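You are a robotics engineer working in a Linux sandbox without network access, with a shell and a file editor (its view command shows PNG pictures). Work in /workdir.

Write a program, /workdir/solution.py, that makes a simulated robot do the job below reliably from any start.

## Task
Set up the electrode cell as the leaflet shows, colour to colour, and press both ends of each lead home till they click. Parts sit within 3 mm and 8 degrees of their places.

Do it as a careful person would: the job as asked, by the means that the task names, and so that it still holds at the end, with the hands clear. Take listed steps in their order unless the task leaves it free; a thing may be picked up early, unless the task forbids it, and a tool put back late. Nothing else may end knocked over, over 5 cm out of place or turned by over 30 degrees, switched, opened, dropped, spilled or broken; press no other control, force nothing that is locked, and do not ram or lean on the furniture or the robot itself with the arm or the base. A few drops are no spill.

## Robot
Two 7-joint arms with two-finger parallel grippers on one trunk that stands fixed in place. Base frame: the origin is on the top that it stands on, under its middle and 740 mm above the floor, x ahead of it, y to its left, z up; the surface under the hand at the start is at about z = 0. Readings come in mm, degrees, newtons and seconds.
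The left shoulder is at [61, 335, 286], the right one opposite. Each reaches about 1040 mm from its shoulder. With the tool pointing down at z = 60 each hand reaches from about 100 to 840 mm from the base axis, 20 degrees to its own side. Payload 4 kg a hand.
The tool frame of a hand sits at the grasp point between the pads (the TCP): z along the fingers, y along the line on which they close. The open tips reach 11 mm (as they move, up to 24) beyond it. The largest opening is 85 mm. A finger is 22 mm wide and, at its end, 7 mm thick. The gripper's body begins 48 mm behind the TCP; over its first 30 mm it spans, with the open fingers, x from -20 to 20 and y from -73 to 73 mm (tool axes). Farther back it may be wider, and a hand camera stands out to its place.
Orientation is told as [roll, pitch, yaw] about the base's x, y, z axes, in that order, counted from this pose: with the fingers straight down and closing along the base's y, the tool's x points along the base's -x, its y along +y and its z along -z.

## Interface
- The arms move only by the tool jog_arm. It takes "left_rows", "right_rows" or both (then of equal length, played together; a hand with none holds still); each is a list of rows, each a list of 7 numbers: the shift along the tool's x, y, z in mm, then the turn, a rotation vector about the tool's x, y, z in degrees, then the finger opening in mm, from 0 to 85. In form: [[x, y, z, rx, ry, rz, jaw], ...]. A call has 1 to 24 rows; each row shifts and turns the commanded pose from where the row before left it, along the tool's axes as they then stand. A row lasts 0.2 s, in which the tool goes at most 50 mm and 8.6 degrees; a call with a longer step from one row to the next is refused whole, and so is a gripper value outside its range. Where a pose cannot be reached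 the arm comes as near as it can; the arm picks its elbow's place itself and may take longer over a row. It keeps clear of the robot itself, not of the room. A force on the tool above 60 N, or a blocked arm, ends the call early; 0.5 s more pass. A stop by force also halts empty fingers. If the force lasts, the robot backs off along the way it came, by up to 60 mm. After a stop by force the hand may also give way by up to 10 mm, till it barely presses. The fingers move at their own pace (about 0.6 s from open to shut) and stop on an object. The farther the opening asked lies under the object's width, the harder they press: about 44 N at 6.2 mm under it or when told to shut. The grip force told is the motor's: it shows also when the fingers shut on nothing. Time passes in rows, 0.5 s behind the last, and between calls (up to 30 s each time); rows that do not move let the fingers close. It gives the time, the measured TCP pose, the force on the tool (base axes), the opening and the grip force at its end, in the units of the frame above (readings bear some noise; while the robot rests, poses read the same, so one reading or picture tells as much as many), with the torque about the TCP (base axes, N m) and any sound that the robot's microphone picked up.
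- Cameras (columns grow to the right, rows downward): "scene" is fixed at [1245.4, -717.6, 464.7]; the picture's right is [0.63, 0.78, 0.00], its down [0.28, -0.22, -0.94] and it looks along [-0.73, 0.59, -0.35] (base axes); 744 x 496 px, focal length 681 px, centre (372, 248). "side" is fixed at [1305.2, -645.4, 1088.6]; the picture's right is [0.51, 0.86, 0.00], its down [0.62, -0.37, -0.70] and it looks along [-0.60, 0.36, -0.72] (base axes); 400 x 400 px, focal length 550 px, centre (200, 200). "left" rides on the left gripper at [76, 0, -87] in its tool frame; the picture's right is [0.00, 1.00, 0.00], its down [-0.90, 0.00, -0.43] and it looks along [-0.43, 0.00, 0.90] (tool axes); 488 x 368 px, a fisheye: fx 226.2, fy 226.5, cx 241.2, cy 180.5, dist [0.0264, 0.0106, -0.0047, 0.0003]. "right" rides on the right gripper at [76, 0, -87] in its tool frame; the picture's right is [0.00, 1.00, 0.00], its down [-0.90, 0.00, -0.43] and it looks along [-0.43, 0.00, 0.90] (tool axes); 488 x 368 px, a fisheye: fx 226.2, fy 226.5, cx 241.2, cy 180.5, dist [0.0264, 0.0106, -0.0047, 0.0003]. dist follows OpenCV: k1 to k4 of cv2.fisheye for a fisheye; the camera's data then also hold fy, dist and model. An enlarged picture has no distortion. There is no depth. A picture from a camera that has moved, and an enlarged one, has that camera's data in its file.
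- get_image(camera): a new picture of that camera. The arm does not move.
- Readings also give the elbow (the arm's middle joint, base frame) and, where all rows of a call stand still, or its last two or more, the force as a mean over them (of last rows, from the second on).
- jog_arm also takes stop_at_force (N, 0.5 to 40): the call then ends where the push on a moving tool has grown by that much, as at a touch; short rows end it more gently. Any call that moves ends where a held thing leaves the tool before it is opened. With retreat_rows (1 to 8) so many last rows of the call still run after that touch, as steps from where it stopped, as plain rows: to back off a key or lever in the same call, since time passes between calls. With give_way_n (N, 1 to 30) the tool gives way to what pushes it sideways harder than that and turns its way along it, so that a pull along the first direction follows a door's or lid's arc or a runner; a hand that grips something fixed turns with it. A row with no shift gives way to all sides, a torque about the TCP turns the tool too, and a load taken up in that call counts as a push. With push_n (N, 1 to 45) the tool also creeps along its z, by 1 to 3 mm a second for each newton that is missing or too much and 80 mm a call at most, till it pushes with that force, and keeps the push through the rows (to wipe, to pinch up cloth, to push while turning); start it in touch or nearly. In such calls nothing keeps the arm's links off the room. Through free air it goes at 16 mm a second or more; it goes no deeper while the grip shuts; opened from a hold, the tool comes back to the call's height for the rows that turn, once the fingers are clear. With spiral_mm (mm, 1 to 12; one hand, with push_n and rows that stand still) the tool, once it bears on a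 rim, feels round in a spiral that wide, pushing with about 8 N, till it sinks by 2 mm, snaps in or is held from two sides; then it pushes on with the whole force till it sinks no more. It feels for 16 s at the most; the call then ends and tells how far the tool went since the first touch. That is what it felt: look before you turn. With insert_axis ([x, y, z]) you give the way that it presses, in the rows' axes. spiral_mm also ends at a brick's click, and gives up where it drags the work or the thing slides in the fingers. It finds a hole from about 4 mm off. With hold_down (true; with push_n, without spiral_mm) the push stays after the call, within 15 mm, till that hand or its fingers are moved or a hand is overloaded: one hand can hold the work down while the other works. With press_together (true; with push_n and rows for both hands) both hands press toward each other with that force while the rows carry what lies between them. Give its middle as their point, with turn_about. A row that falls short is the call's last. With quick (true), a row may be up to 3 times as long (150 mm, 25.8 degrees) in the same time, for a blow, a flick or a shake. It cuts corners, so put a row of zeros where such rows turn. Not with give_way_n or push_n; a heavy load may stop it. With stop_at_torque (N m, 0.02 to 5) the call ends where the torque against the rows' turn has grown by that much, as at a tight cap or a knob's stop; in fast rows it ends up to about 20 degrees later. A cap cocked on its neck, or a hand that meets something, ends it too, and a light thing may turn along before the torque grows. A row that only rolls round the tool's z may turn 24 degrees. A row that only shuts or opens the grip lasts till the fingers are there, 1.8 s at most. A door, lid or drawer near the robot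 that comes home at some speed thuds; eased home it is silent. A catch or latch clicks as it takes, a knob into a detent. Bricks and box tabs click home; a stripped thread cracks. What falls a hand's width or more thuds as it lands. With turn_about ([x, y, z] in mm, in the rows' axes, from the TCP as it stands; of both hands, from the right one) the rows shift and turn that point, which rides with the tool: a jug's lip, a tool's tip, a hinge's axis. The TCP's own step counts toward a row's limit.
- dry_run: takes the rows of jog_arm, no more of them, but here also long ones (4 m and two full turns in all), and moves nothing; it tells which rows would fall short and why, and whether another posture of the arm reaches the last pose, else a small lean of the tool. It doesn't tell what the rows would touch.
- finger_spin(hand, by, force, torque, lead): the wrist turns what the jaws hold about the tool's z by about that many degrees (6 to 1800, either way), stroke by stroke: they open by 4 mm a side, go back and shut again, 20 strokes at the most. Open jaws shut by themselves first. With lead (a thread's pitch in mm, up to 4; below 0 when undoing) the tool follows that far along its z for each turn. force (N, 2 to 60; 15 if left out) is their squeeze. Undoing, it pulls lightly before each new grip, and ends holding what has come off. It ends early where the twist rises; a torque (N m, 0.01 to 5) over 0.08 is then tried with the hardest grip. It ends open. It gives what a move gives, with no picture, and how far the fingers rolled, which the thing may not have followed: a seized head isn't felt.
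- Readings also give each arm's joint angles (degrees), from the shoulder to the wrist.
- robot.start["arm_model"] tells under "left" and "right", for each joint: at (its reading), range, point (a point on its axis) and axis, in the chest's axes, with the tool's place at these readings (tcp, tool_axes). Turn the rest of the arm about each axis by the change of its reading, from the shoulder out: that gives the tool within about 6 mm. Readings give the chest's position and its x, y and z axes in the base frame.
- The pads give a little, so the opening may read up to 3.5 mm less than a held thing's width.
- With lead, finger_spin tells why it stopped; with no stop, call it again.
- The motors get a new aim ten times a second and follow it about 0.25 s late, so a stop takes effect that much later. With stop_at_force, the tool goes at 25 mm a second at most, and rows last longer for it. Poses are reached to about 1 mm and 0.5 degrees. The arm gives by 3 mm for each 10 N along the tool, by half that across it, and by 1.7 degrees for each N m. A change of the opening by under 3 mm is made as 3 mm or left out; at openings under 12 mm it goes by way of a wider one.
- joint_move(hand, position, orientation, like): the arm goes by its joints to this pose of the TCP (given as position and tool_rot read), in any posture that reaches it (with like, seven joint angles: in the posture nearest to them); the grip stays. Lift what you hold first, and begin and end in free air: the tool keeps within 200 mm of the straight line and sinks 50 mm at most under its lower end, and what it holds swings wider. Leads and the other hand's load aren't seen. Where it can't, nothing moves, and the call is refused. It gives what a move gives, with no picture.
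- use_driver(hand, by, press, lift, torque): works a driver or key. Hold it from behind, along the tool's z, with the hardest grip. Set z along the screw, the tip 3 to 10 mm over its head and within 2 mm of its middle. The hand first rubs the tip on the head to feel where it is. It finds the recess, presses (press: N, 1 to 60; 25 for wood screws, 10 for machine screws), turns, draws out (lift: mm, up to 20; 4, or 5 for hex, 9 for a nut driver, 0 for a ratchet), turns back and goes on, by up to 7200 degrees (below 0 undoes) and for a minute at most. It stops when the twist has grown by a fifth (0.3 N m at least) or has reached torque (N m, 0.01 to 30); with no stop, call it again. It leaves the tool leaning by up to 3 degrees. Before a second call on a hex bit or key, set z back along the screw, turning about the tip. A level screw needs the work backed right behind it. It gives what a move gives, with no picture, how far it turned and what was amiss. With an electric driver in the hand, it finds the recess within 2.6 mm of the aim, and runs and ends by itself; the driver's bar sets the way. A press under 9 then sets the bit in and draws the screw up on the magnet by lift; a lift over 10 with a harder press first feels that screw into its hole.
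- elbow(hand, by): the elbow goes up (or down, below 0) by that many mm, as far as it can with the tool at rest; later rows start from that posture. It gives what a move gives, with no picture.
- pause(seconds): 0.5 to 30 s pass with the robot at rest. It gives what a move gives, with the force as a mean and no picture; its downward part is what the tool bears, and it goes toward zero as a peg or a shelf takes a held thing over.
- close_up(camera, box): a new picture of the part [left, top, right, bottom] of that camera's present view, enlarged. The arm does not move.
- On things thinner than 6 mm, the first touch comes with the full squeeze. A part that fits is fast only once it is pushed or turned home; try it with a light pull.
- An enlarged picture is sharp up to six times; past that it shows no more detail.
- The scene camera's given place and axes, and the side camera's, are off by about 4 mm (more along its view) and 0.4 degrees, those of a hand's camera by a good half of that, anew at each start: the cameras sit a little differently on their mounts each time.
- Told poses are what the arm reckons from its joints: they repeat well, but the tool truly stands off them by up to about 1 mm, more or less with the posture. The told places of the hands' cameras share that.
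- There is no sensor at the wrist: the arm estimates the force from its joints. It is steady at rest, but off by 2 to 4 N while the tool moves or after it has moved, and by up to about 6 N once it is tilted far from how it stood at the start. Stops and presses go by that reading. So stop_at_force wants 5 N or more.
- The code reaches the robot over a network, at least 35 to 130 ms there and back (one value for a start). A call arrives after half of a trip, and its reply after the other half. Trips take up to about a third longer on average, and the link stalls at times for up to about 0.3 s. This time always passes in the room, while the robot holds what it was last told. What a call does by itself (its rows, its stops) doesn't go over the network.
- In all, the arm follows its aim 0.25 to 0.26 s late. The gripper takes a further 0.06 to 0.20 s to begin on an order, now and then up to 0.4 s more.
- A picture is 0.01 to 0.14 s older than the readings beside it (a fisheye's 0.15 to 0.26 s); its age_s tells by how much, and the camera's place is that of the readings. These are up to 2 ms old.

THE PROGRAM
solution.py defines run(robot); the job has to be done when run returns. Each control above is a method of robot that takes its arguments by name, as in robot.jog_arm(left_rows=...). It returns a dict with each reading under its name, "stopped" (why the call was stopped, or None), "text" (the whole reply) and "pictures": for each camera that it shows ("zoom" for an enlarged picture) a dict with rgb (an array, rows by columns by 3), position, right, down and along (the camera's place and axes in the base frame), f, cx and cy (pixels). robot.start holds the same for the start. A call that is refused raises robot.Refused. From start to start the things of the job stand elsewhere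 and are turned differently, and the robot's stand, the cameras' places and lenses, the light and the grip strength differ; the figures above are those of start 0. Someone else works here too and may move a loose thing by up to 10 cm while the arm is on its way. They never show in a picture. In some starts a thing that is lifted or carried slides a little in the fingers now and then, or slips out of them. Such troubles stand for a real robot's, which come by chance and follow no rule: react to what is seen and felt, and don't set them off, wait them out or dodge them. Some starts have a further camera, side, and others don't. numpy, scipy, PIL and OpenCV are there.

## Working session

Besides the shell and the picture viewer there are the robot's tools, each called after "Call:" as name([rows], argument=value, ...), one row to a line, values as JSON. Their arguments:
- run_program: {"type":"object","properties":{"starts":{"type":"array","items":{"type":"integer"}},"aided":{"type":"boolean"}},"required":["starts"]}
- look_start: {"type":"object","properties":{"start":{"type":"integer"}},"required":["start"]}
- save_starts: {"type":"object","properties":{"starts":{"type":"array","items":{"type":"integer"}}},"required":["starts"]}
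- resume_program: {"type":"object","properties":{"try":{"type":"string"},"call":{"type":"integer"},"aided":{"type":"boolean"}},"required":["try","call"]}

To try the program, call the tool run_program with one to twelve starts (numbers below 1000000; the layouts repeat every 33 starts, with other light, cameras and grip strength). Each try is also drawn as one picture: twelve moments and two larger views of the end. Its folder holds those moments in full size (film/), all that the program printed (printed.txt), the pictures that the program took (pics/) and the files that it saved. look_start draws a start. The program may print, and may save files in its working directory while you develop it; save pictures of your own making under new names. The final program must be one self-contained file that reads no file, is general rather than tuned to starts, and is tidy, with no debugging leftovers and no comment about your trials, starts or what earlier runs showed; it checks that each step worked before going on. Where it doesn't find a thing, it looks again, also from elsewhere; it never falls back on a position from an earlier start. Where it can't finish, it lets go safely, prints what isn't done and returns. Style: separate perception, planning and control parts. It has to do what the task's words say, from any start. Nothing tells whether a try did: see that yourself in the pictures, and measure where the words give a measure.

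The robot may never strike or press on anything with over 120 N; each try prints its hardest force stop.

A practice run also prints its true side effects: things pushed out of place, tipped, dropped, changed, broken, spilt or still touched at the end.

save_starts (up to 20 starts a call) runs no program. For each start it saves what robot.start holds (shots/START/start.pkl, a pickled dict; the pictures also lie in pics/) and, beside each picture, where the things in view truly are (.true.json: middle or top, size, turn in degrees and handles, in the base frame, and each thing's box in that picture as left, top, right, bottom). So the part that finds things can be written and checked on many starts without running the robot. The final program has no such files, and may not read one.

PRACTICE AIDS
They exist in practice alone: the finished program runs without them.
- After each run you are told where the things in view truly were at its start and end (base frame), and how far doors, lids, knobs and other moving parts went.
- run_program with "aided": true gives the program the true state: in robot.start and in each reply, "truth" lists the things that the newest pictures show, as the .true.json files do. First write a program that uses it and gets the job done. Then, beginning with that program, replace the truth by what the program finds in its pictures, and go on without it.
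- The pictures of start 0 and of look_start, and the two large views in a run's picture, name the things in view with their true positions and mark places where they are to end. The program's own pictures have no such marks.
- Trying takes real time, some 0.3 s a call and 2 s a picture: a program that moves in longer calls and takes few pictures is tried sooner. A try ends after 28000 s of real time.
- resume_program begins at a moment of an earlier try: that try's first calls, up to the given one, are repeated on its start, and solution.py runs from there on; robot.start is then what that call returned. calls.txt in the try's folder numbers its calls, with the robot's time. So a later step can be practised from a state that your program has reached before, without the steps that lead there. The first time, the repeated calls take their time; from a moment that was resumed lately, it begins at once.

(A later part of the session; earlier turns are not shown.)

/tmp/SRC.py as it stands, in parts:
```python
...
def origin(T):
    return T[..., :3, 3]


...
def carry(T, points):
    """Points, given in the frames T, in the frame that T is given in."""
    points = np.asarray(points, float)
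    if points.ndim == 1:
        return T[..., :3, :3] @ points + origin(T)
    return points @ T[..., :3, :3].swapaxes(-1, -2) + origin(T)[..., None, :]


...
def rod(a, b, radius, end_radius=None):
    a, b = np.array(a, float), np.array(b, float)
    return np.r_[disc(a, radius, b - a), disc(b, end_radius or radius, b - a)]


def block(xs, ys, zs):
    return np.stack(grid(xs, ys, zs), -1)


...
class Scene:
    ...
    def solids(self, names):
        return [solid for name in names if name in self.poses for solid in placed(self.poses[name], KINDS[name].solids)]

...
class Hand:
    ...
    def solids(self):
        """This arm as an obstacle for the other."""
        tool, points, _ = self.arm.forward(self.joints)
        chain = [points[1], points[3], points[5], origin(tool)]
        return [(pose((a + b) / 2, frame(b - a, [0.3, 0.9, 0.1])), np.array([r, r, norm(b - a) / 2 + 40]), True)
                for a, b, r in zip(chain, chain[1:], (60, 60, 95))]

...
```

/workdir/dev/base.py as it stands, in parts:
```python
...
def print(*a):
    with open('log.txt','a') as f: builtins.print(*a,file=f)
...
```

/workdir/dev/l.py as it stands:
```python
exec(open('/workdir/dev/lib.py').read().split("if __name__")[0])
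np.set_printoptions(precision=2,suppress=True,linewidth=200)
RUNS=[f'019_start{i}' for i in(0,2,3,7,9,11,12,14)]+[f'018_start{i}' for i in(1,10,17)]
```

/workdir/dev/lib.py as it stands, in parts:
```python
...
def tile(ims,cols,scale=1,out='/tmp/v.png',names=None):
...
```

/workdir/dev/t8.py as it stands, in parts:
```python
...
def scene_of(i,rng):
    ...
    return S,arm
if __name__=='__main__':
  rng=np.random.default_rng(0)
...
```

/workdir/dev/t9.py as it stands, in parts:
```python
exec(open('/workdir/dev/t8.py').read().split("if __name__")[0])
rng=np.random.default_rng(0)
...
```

```bash
cd /workdir; ls runs/01[0-7]*/; cat dev/e8.py | head -150
```

```text
runs/010_start0/:
at.pkl
at.png
calls.txt
film
film.png
grip.pkl
grip.png
held.pkl
held.png
in1.pkl
in1.png
in2.pkl
in2.png
in3.pkl
in3.png
log.txt
over.pkl
over.png
over2.pkl
over2.png
pics
pre.pkl
pre.png
printed.txt
s1.pkl
s1.png
s2.pkl
s2.png
s3.pkl
s3.png
solution.py

runs/011_start0/:
at.pkl
at.png
calls.txt
film
film.png
grip.pkl
grip.png
log.txt
pics
pre.pkl
pre.png
printed.txt
solution.py

runs/012_start0/:
at.pkl
at.png
calls.txt
film
film.png
grip.pkl
grip.png
held.pkl
held.png
in1.pkl
in1.png
in1h.pkl
in1h.png
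in2.pkl
in2.png
in2h.pkl
in2h.png
in3.pkl
in3.png
log.txt
over.pkl
over.png
over2.pkl
over2.png
pics
pre.pkl
pre.png
printed.txt
s1.pkl
s1.png
s2.pkl
s2.png
s3.pkl
s3.png
solution.py

runs/013_start0/:
at.pkl
at.png
calls.txt
far.pkl
far.png
film
film.png
grip.pkl
grip.png
in1.pkl
in1.png
in2.pkl
in2.png
in2h.pkl
in2h.png
in3.pkl
in3.png
log.txt
over.pkl
over.png
over2.pkl
over2.png
pics
pre.pkl
pre.png
printed.txt
solution.py

runs/014_start0/:
at.pkl
at.png
calls.txt
film
film.png
grip.pkl
grip.png
in1.pkl
in1.png
in2.pkl
in2.png
in3.pkl
in3.png
log.txt
over2.pkl
over2.png
pics
pre.pkl
pre.png
printed.txt
solution.py

runs/015_start0/:
calls.txt
film
film.png
in2.pkl
in2.png
in3.pkl
in3.png
log.txt
pics
printed.txt
solution.py

runs/016_start0/:
calls.txt
film
film.png
log.txt
pics
printed.txt
solution.py

runs/016_start8/:
calls.txt
film
film.png
log.txt
pics
printed.txt
solution.py

runs/017_start8/:
calls.txt
film
film.png
log.txt
pics
printed.txt
solution.py
v
def run(robot):
    b=B(robot); h='right'; 
    b.last=robot.pause(seconds=.5)
    b.fixed={'scene':robot.get_image(camera='scene')['pictures']['scene']}
    m=pickle.load(open('/workdir/shots/0/start.pkl','rb'))
    K=Kin(m['arm_model'][h],np.array(m['chest position']))
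    C=np.array([455,-118,0.])
    a=unit([.276,.961,0]); up=np.array([0,0,1.]); c=np.array([511.6,-264.8,7.5])
    tau=np.radians(10)
    z=-a*np.sin(tau)-up*np.cos(tau); Rg=frame(z,-a)
    o=c-a*10.5
    tipc=o+a*0+up*(-7.5+1.5+9*np.sin(tau)); pg=tipc-z*24.4
    b.grip(h,26); jm(b,K,h,pg+[0,0,190],Rg)
    b.go(h,pg+[0,0,100],Rg); b.go(h,pg+[0,0,40],Rg); b.zoom_at(h,c,25,'pre'); b.go(h,pg,Rg,stop_at_force=6); b.zoom_at(h,c,25,'at'); b.grip(h,5); b.zoom_at(h,c,25,'grip')
    b.go(h,pg+[0,0,200],Rg); b.zoom_at(h,c+[0,0,200],25,'held'); b.shot('scene','s1'); show(b,['red connector'])
    Rc=frame(a,up); Rct=Rg.T@Rc; pct=Rg.T@(o-pg)
    pin=C+[13.4,-13.4,147]
    Rc2=frame(up,[0.6,-1,0]); Rp=Rc2@Rct.T; pp=pin-Rp@pct
    print(R2rpy(Rg),R2rpy(Rp))
    jm(b,K,h,pp+[20,-40,80],Rp); b.shot('scene','s2')
    b.go(h,pp+[0,0,30],Rp);b.go(h,pp+[0,0,4],Rp); settle(b,h,pp+[0,0,4],Rp); b.zoom_at(h,pin,30,'over'); b.zoom_fixed('scene',pin,40,'over2')
    show(b,['red connector','red electrode'])
    b.go(h,pp+[0,0,-16],Rp,stop_at_force=6); show(b,['red connector','red electrode']); b.zoom_fixed('scene',pin,40,'in1');b.zoom_at(h,pin,30,'in1h')
    b.go(h,pp+[0,0,-22],Rp,stop_at_force=25); show(b,['red connector','red electrode']); b.zoom_fixed('scene',pin,40,'in2');b.zoom_at(h,pin,30,'in2h')
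    b.go(h,b.pose(h)[0]+[0,0,1],Rp)
    b.grip(h,21); b.go(h,b.pose(h)[0]-Rp[:,2]*50,Rp); show(b,['red connector','red electrode','red plug','glass cell','cell lid']);b.zoom_fixed('scene',pin,60,'in3'); b.shot('scene','s3')
```

View /workdir/runs/009_start0/end.png

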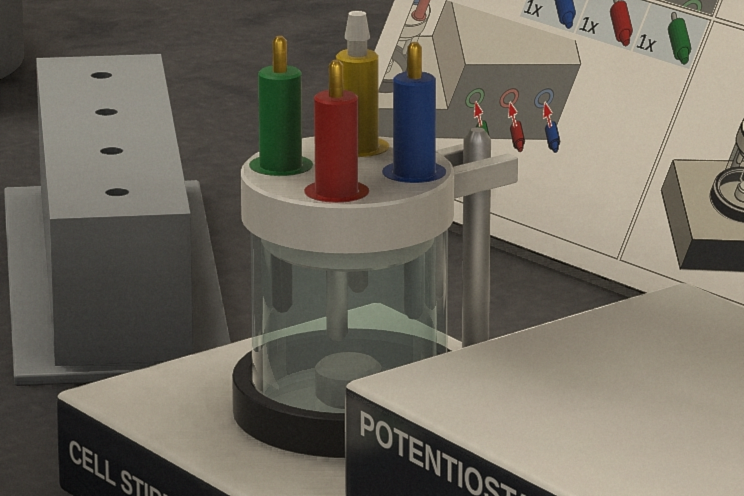

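```bash
cd /workdir; cat dev/base.py | head -80; cat dev/e5.py | head -80; ls pics
```

```text
import numpy as np, pickle, time
from PIL import Image
from scipy.spatial.transform import Rotation as Rot
import builtins
def print(*a):
    with open('log.txt','a') as f: builtins.print(*a,file=f)
R0=np.diag([-1.,1,-1])
def rpy2R(r): return Rot.from_euler('xyz',r,degrees=True).as_matrix()@R0
def R2rpy(R): return Rot.from_matrix(R@R0).as_euler('xyz',degrees=True)
def rv(v): return Rot.from_rotvec(np.radians(v)).as_matrix()
def unit(v): v=np.array(v,float); return v/np.linalg.norm(v)
def frame(z,x):
    z=unit(z); x=np.array(x,float); x=unit(x-z*(x@z)); return np.column_stack([x,np.cross(z,x),z])
class B:
    def __init__(s,robot):
        s.r=robot; s.last=robot.start; s.jaw={h:robot.start[h+'_opening'] for h in('left','right')}; s.n=0
        s.jaw={h:min(85,v) for h,v in s.jaw.items()}
    def pose(s,h): return np.array(s.last[h+'_position']),rpy2R(s.last[h+'_tool_rot'])
    def rows(s,p0,Ra,p,R,jaw,step=45,turn=8):
        d=Rot.from_matrix(Ra.T@R).as_rotvec(degrees=True); 
        n=int(max(1,np.ceil(np.linalg.norm(p-p0)/step),np.ceil(np.linalg.norm(d)/turn)))
        out=[];Rc=Ra
        for i in range(n):
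            out.append([*(Rc.T@(p-p0)/n),*(d/n),jaw]); Rc=Rc@rv(d/n)
        return [[float(v) for v in r] for r in out]
    def jog(s,h,rows,**kw):
        s.last=s.r.jog_arm(**{h+'_rows':rows},**kw); return s.last
    def go(s,h,p,R=None,jaw=None,step=45,turn=8,**kw):
        p0,Ra=s.pose(h)
        if R is None:R=Ra
        if jaw is not None:s.jaw[h]=jaw
        rows=s.rows(p0,Ra,np.array(p,float),R,s.jaw[h],step,turn)
        for i in range(0,len(rows),24):
            r=s.jog(h,rows[i:i+24],**kw)
            if r['stopped']: break
        s.say(h); return r
    def grip(s,h,jaw):
        s.jaw[h]=jaw; s.jog(h,[[0,0,0,0,0,0,jaw]]); s.say(h)
    def say(s,h):
        l=s.last; print(l['clock'],l[h+'_position'],'F',l[h+'_force'],'o',l[h+'_opening'],'STOP' if l['stopped'] else '',[x[:90] for x in l['text'].split('\n') if not x.startswith(('left_','right_','chest','clock','right joints','left joints','stopped'))])
    def save(s,pic,name):
        Image.fromarray(pic['rgb']).save(name+'.png')
        pickle.dump(dict(pic=dict(pic),last={k:v for k,v in s.last.items() if k!='pictures'}),open(name+'.pkl','wb'))
    def shot(s,cam,name):
        p=s.r.get_image(camera=cam)['pictures'][cam]; s.save(p,name); return p
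    def zoom(s,cam,box,name):
        p=s.r.close_up(camera=cam,box=[int(round(b)) for b in box])['pictures']['zoom']; s.save(p,name); return p
    def campose(s,h):
        p,R=s.pose(h); return p+R@[76,0,-87], R@np.array([[0,1,0],[-.902,0,-.431],[-.431,0,.902]]).T
    def zoom_at(s,h,P,half,name):
        c,A=s.campose(h); v=A.T@(np.array(P,float)-c); th=np.arctan2(np.hypot(v[0],v[1]),v[2]); td=th*(1+.0264*th**2+.0106*th**4-.0047*th**6)
        u=np.array([241.2,180.5])+226.3*td*v[:2]/max(np.hypot(v[0],v[1]),1e-9)
        w=half/np.linalg.norm(v)*226
        return s.zoom(h,[max(0,u[0]-w*4/3),max(0,u[1]-w),min(488,u[0]+w*4/3),min(368,u[1]+w)],name)
    def zoom_fixed(s,cam,P,half,name):
        pic=s.fixed[cam]; v=np.array([pic['right'],pic['down'],pic['along']])@(np.array(P,float)-pic['position'])
        u=np.array([pic['cx'],pic['cy']])+pic['f']*v[:2]/v[2]; w=half/v[2]*pic['f']; H,W=pic['rgb'].shape[:2]
        return s.zoom(cam,[max(0,u[0]-w*W/H),max(0,u[1]-w),min(W,u[0]+w*W/H),min(H,u[1]+w)],name)
def truth(d):
    return {t['name']:t for t in d.get('truth',[])}
def tipext(w): return 11+np.sqrt(57.5**2-(37-(85.4-w)/2)**2)-44
def show(b,names,cam='scene'):
    r=b.r.get_image(camera=cam); T=truth(r)
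    for n in names: print('   TRUE',n,T.get(n) and [T[n][k] for k in('centre','yaw','tilt')])
    return T
def settle(b,h,p,R=None,tol=.35):
    for i in range(3):
        if np.linalg.norm(b.pose(h)[0]-p)<tol: break
        b.go(h,p,R)
def run(robot):
    b=B(robot); h='right'; b.fixed=robot.start['pictures']
    K=Kin(robot.start['arm_model'][h],np.array(robot.start['chest position']))
    R=rpy2R([0,0,-90]); 
    jm(b,K,h,[330,-200,200],R)
    M=np.array([312,-171,0.])
    for hold,tip,op,up in [(16,17.5,19.5,7),(16,17.5,19.5,7),(16,17.5,21,7),(16,17.5,21,7),(16,17.5,19.5,4),(16,17.5,19.5,4),(16,17.5,21,4),(16,17.5,21,4),(12,17.5,21,7),(12,17.5,21,7),(16,17.5,30,7),(16,17.5,30,7),(16,17.5,21,8),(16,17.5,21,8),(16,21,21,7),(16,21,21,7),(16,52,32,6),(16,52,32,6),(16,52,32,6)]:
        b.go(h,M+[0,0,24.4+up+12],R,jaw=28); b.go(h,M+[0,0,24.4+up],R); b.grip(h,hold); b.go(h,[330,-210,24.4+tip],R)
        t0=truth(robot.get_image(camera=h))['stirring magnet']
        b.grip(h,op)
        t1=truth(robot.get_image(camera=h))['stirring magnet']
        print('DROP',hold,tip,op,up,t0['centre'],t0['tilt'],np.array(t1['centre'])[:2]-t0['centre'][:2],t1['tilt'],b.last['right_opening'])
        M=np.array(t1['centre']);M[2]=0
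        if t1['tilt']==90: break
```

```bash
cd /workdir; python dev/lib.py 019_start0 4 0.62 red- green- blue- ; python -c "
from PIL import Image; print(Image.open('/tmp/v.png').size)"
```

```text
(1212, 909)
```

View /tmp/v.png

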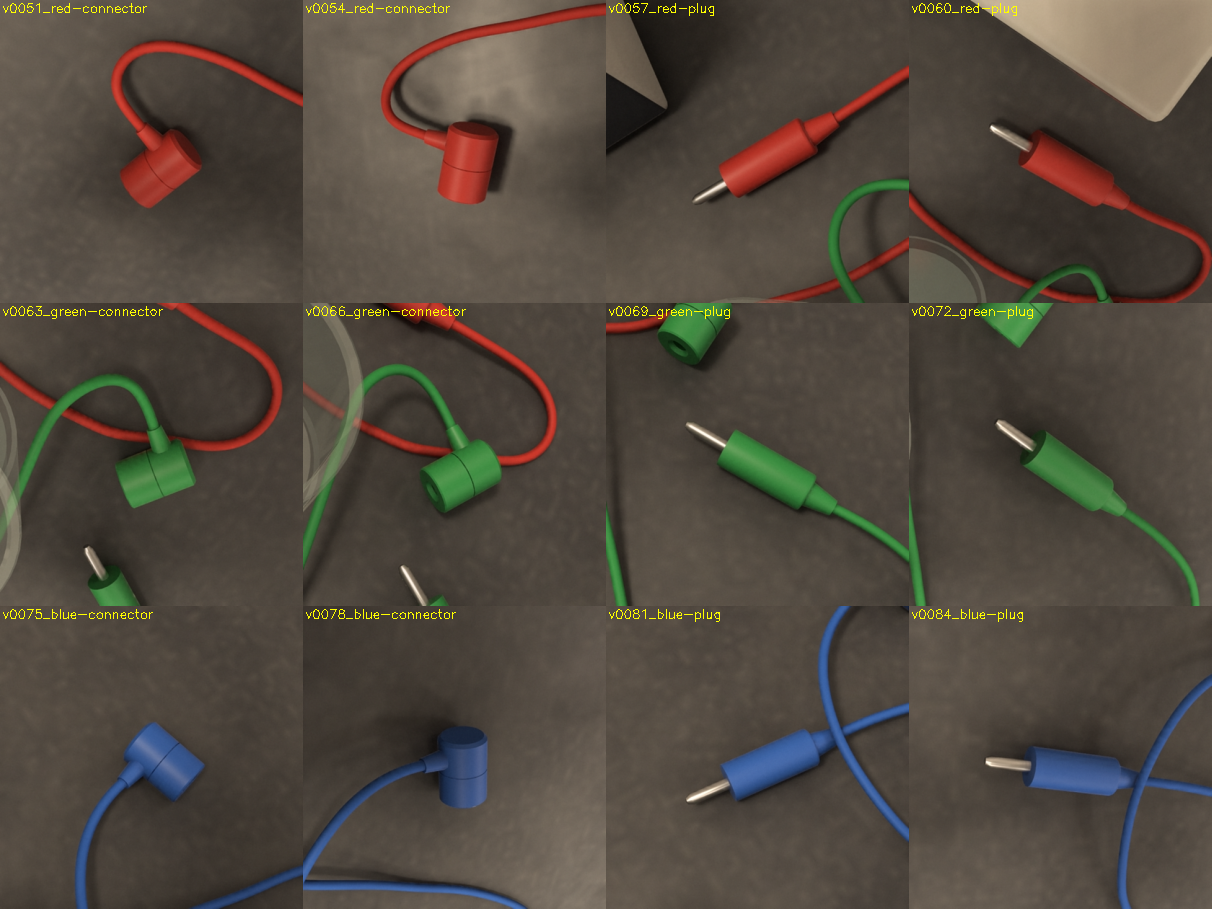

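```bash
cd /workdir; cat > dev/t10.py <<'E'
exec(open('/workdir/dev/t8.py').read().split("if __name__")[0])
rng=np.random.default_rng(0); ims=[]
COL={'red':(255,0,0),'green':(0,200,0),'blue':(60,90,255),'yellow':(230,200,0)}
for i in range(20):
    S,arm=scene_of(i,rng); im=np.full((230,290,3),255,np.uint8)
    P=lambda p:(int((p[0]+50)/4),int((450-p[1])/4))
    cv2.circle(im,P(arm.shoulder),13,(0,0,0),1); cv2.circle(im,P(arm.shoulder),183,(200,200,200),1)
    for n,T in S.poses.items():
        c=COL.get(n.split()[0],(90,90,90))
        for Q,h,r in S.solids([n]):
            pts=carry(Q,rod(-h[2]*Z,h[2]*Z,h[0]) if r else block(*[[-a,a] for a in h]))
            cv2.polylines(im,[cv2.convexHull(np.array([P(p) for p in pts]))],True,c,1)
        if 'plug' in n and n.replace('plug','connector') in S.poses: cv2.line(im,P(origin(T)),P(origin(S.poses[n.replace('plug','connector')])),tuple(int(200+v/5) for v in c),1)
    cv2.putText(im,str(i),(2,115),0,.45,(0,0,0)); cv2.rectangle(im,(0,0),(289,229),(0,0,0)); ims.append(im)
tile(ims,5)
E
python dev/t10.py; cat runs/007_start33/printed.txt | tail -30 | cut -c1-250
```

```text
62.5 right [317.5, -210.0, 50.2] [-0.1, -0.3, -90.1] F [0.6, 1.1, 1.6] T [-0.01, 0.16, -0.04] o 32.0 0.1 None []
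63.2 right [318.3, -209.2, 28.4] [0.2, 0.0, -90.1] F [1.9, -0.2, 0.4] T [0.15, 0.35, -0.01] o 32.0 0.0 None []
64.4 right [318.4, -209.3, 28.5] [-0.1, 0.4, -90.1] F [1.6, -0.1, 1.0] T [0.1, 0.3, -0.01] o 16.0 0.1 None []
65.4 right [329.7, -211.2, 75.5] [0.3, 0.0, -90.1] F [0.6, 1.1, 1.5] T [-0.05, 0.23, -0.07] o 16.0 0.1 None []
66.5 right [330.1, -210.6, 75.3] [0.3, 0.0, -90.1] F [0.2, 0.0, 1.7] T [0.11, 0.16, -0.07] o 24.0 0.1 None []
DROP 16 45 24 5 [319.0, -210.0, 9.0] [319.0, -210.0, 9.0] 90 24.0
67.9 right [319.0, -210.0, 49.4] [-0.1, -0.3, -89.6] F [1.0, 1.6, 1.2] T [-0.16, 0.17, -0.03] o 32.0 0.0 None []
68.7 right [318.6, -210.7, 29.7] [0.1, -0.1, -90.2] F [-0.6, -0.4, 1.3] T [0.04, -0.09, -0.05] o 32.0 0.0 None []
69.6 right [318.8, -210.5, 29.9] [0.1, 0.0, -90.2] F [-0.2, 0.0, 1.7] T [0.01, -0.03, -0.06] o 16.0 0.1 None []
70.6 right [329.5, -209.4, 74.1] [0.2, 0.0, -90.2] F [0.6, 0.5, -0.3] T [0.12, 0.11, 0.01] o 16.0 0.1 None []
71.7 right [329.7, -209.3, 73.9] [-0.2, 0.3, -90.2] F [0.8, 0.5, -0.3] T [0.13, 0.12, 0.0] o 32.0 0.1 None []
DROP 16 45 32 5 [319.0, -210.0, 9.0] [319.0, -210.0, 9.0] 90 32.0
72.6 right [319.4, -209.5, 50.1] [0.1, -0.1, -89.7] F [1.1, 2.0, 1.3] T [-0.13, 0.22, 0.01] o 32.0 0.0 None []
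73.4 right [319.1, -210.7, 29.7] [0.1, 0.0, -90.2] F [0.7, 1.3, 0.6] T [-0.01, 0.2, -0.02] o 32.0 0.0 None []
74.6 right [319.2, -210.7, 29.6] [0.2, 0.0, -90.2] F [1.1, 1.0, 0.6] T [0.03, 0.25, -0.02] o 16.0 0.1 None []
75.6 right [329.5, -209.7, 74.6] [-0.3, 0.0, -89.7] F [2.2, -0.5, 0.8] T [0.27, 0.34, 0.01] o 16.0 0.1 None []
76.7 right [329.6, -209.9, 74.4] [-0.3, 0.0, -89.7] F [2.0, -0.4, 0.9] T [0.26, 0.33, 0.0] o 32.0 0.1 None []
DROP 16 45 32 5 [319.0, -210.0, 9.0] [319.0, -210.0, 9.0] 90 32.0
77.5 right [319.5, -209.3, 49.9] [0.1, -0.1, -90.2] F [1.0, 0.0, 1.5] T [0.29, 0.24, -0.02] o 32.0 0.2 None []
78.3 right [318.5, -210.6, 26.0] [0.1, 0.0, -90.2] F [1.0, 0.9, 1.4] T [0.0, 0.23, 0.0] o 32.0 0.1 None []
79.3 right [318.4, -210.6, 25.9] [0.1, 0.0, -90.2] F [1.3, 0.9, 1.6] T [0.02, 0.27, 0.01] o 16.0 0.0 None []
80.3 right [330.1, -210.2, 72.1] [0.2, 0.0, -89.7] F [-0.1, 1.1, 1.2] T [-0.08, -0.03, -0.03] o 16.0 0.1 None []
81.4 right [330.1, -210.4, 71.9] [0.1, -0.1, -89.7] F [-0.1, 1.0, 1.1] T [-0.07, -0.04, -0.03] o 32.0 0.0 None []
DROP 16 45 32 2 [320.0, -210.0, 9.0] [320.0, -210.0, 9.0] 90 32.0
82.2 right [321.0, -209.8, 50.1] [-0.3, 0.1, -90.1] F [0.9, 1.1, 2.0] T [-0.07, 0.26, 0.06] o 32.0 0.0 None []
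83.0 right [319.7, -209.8, 28.8] [0.0, -0.3, -90.1] F [0.8, -0.2, 0.4] T [0.06, 0.26, 0.08] o 32.0 0.1 None []
84.0 right [319.7, -209.7, 28.9] [0.0, -0.2, -90.1] F [0.9, -0.2, 0.2] T [0.06, 0.26, 0.07] o 12.0 0.1 None []
85.0 right [329.3, -210.6, 75.3] [0.4, 0.1, -90.0] F [0.9, 0.0, 0.8] T [0.19, 0.16, 0.02] o 12.0 0.1 None []
86.1 right [329.3, -210.6, 74.9] [0.0, 0.4, -90.1] F [0.9, -0.2, 0.7] T [0.19, 0.15, 0.05] o 32.0 0.2 None []
DROP 12 45 32 5 [318.0, -210.0, 10.0] [318.0, -210.0, 10.0] 90 32.0
```

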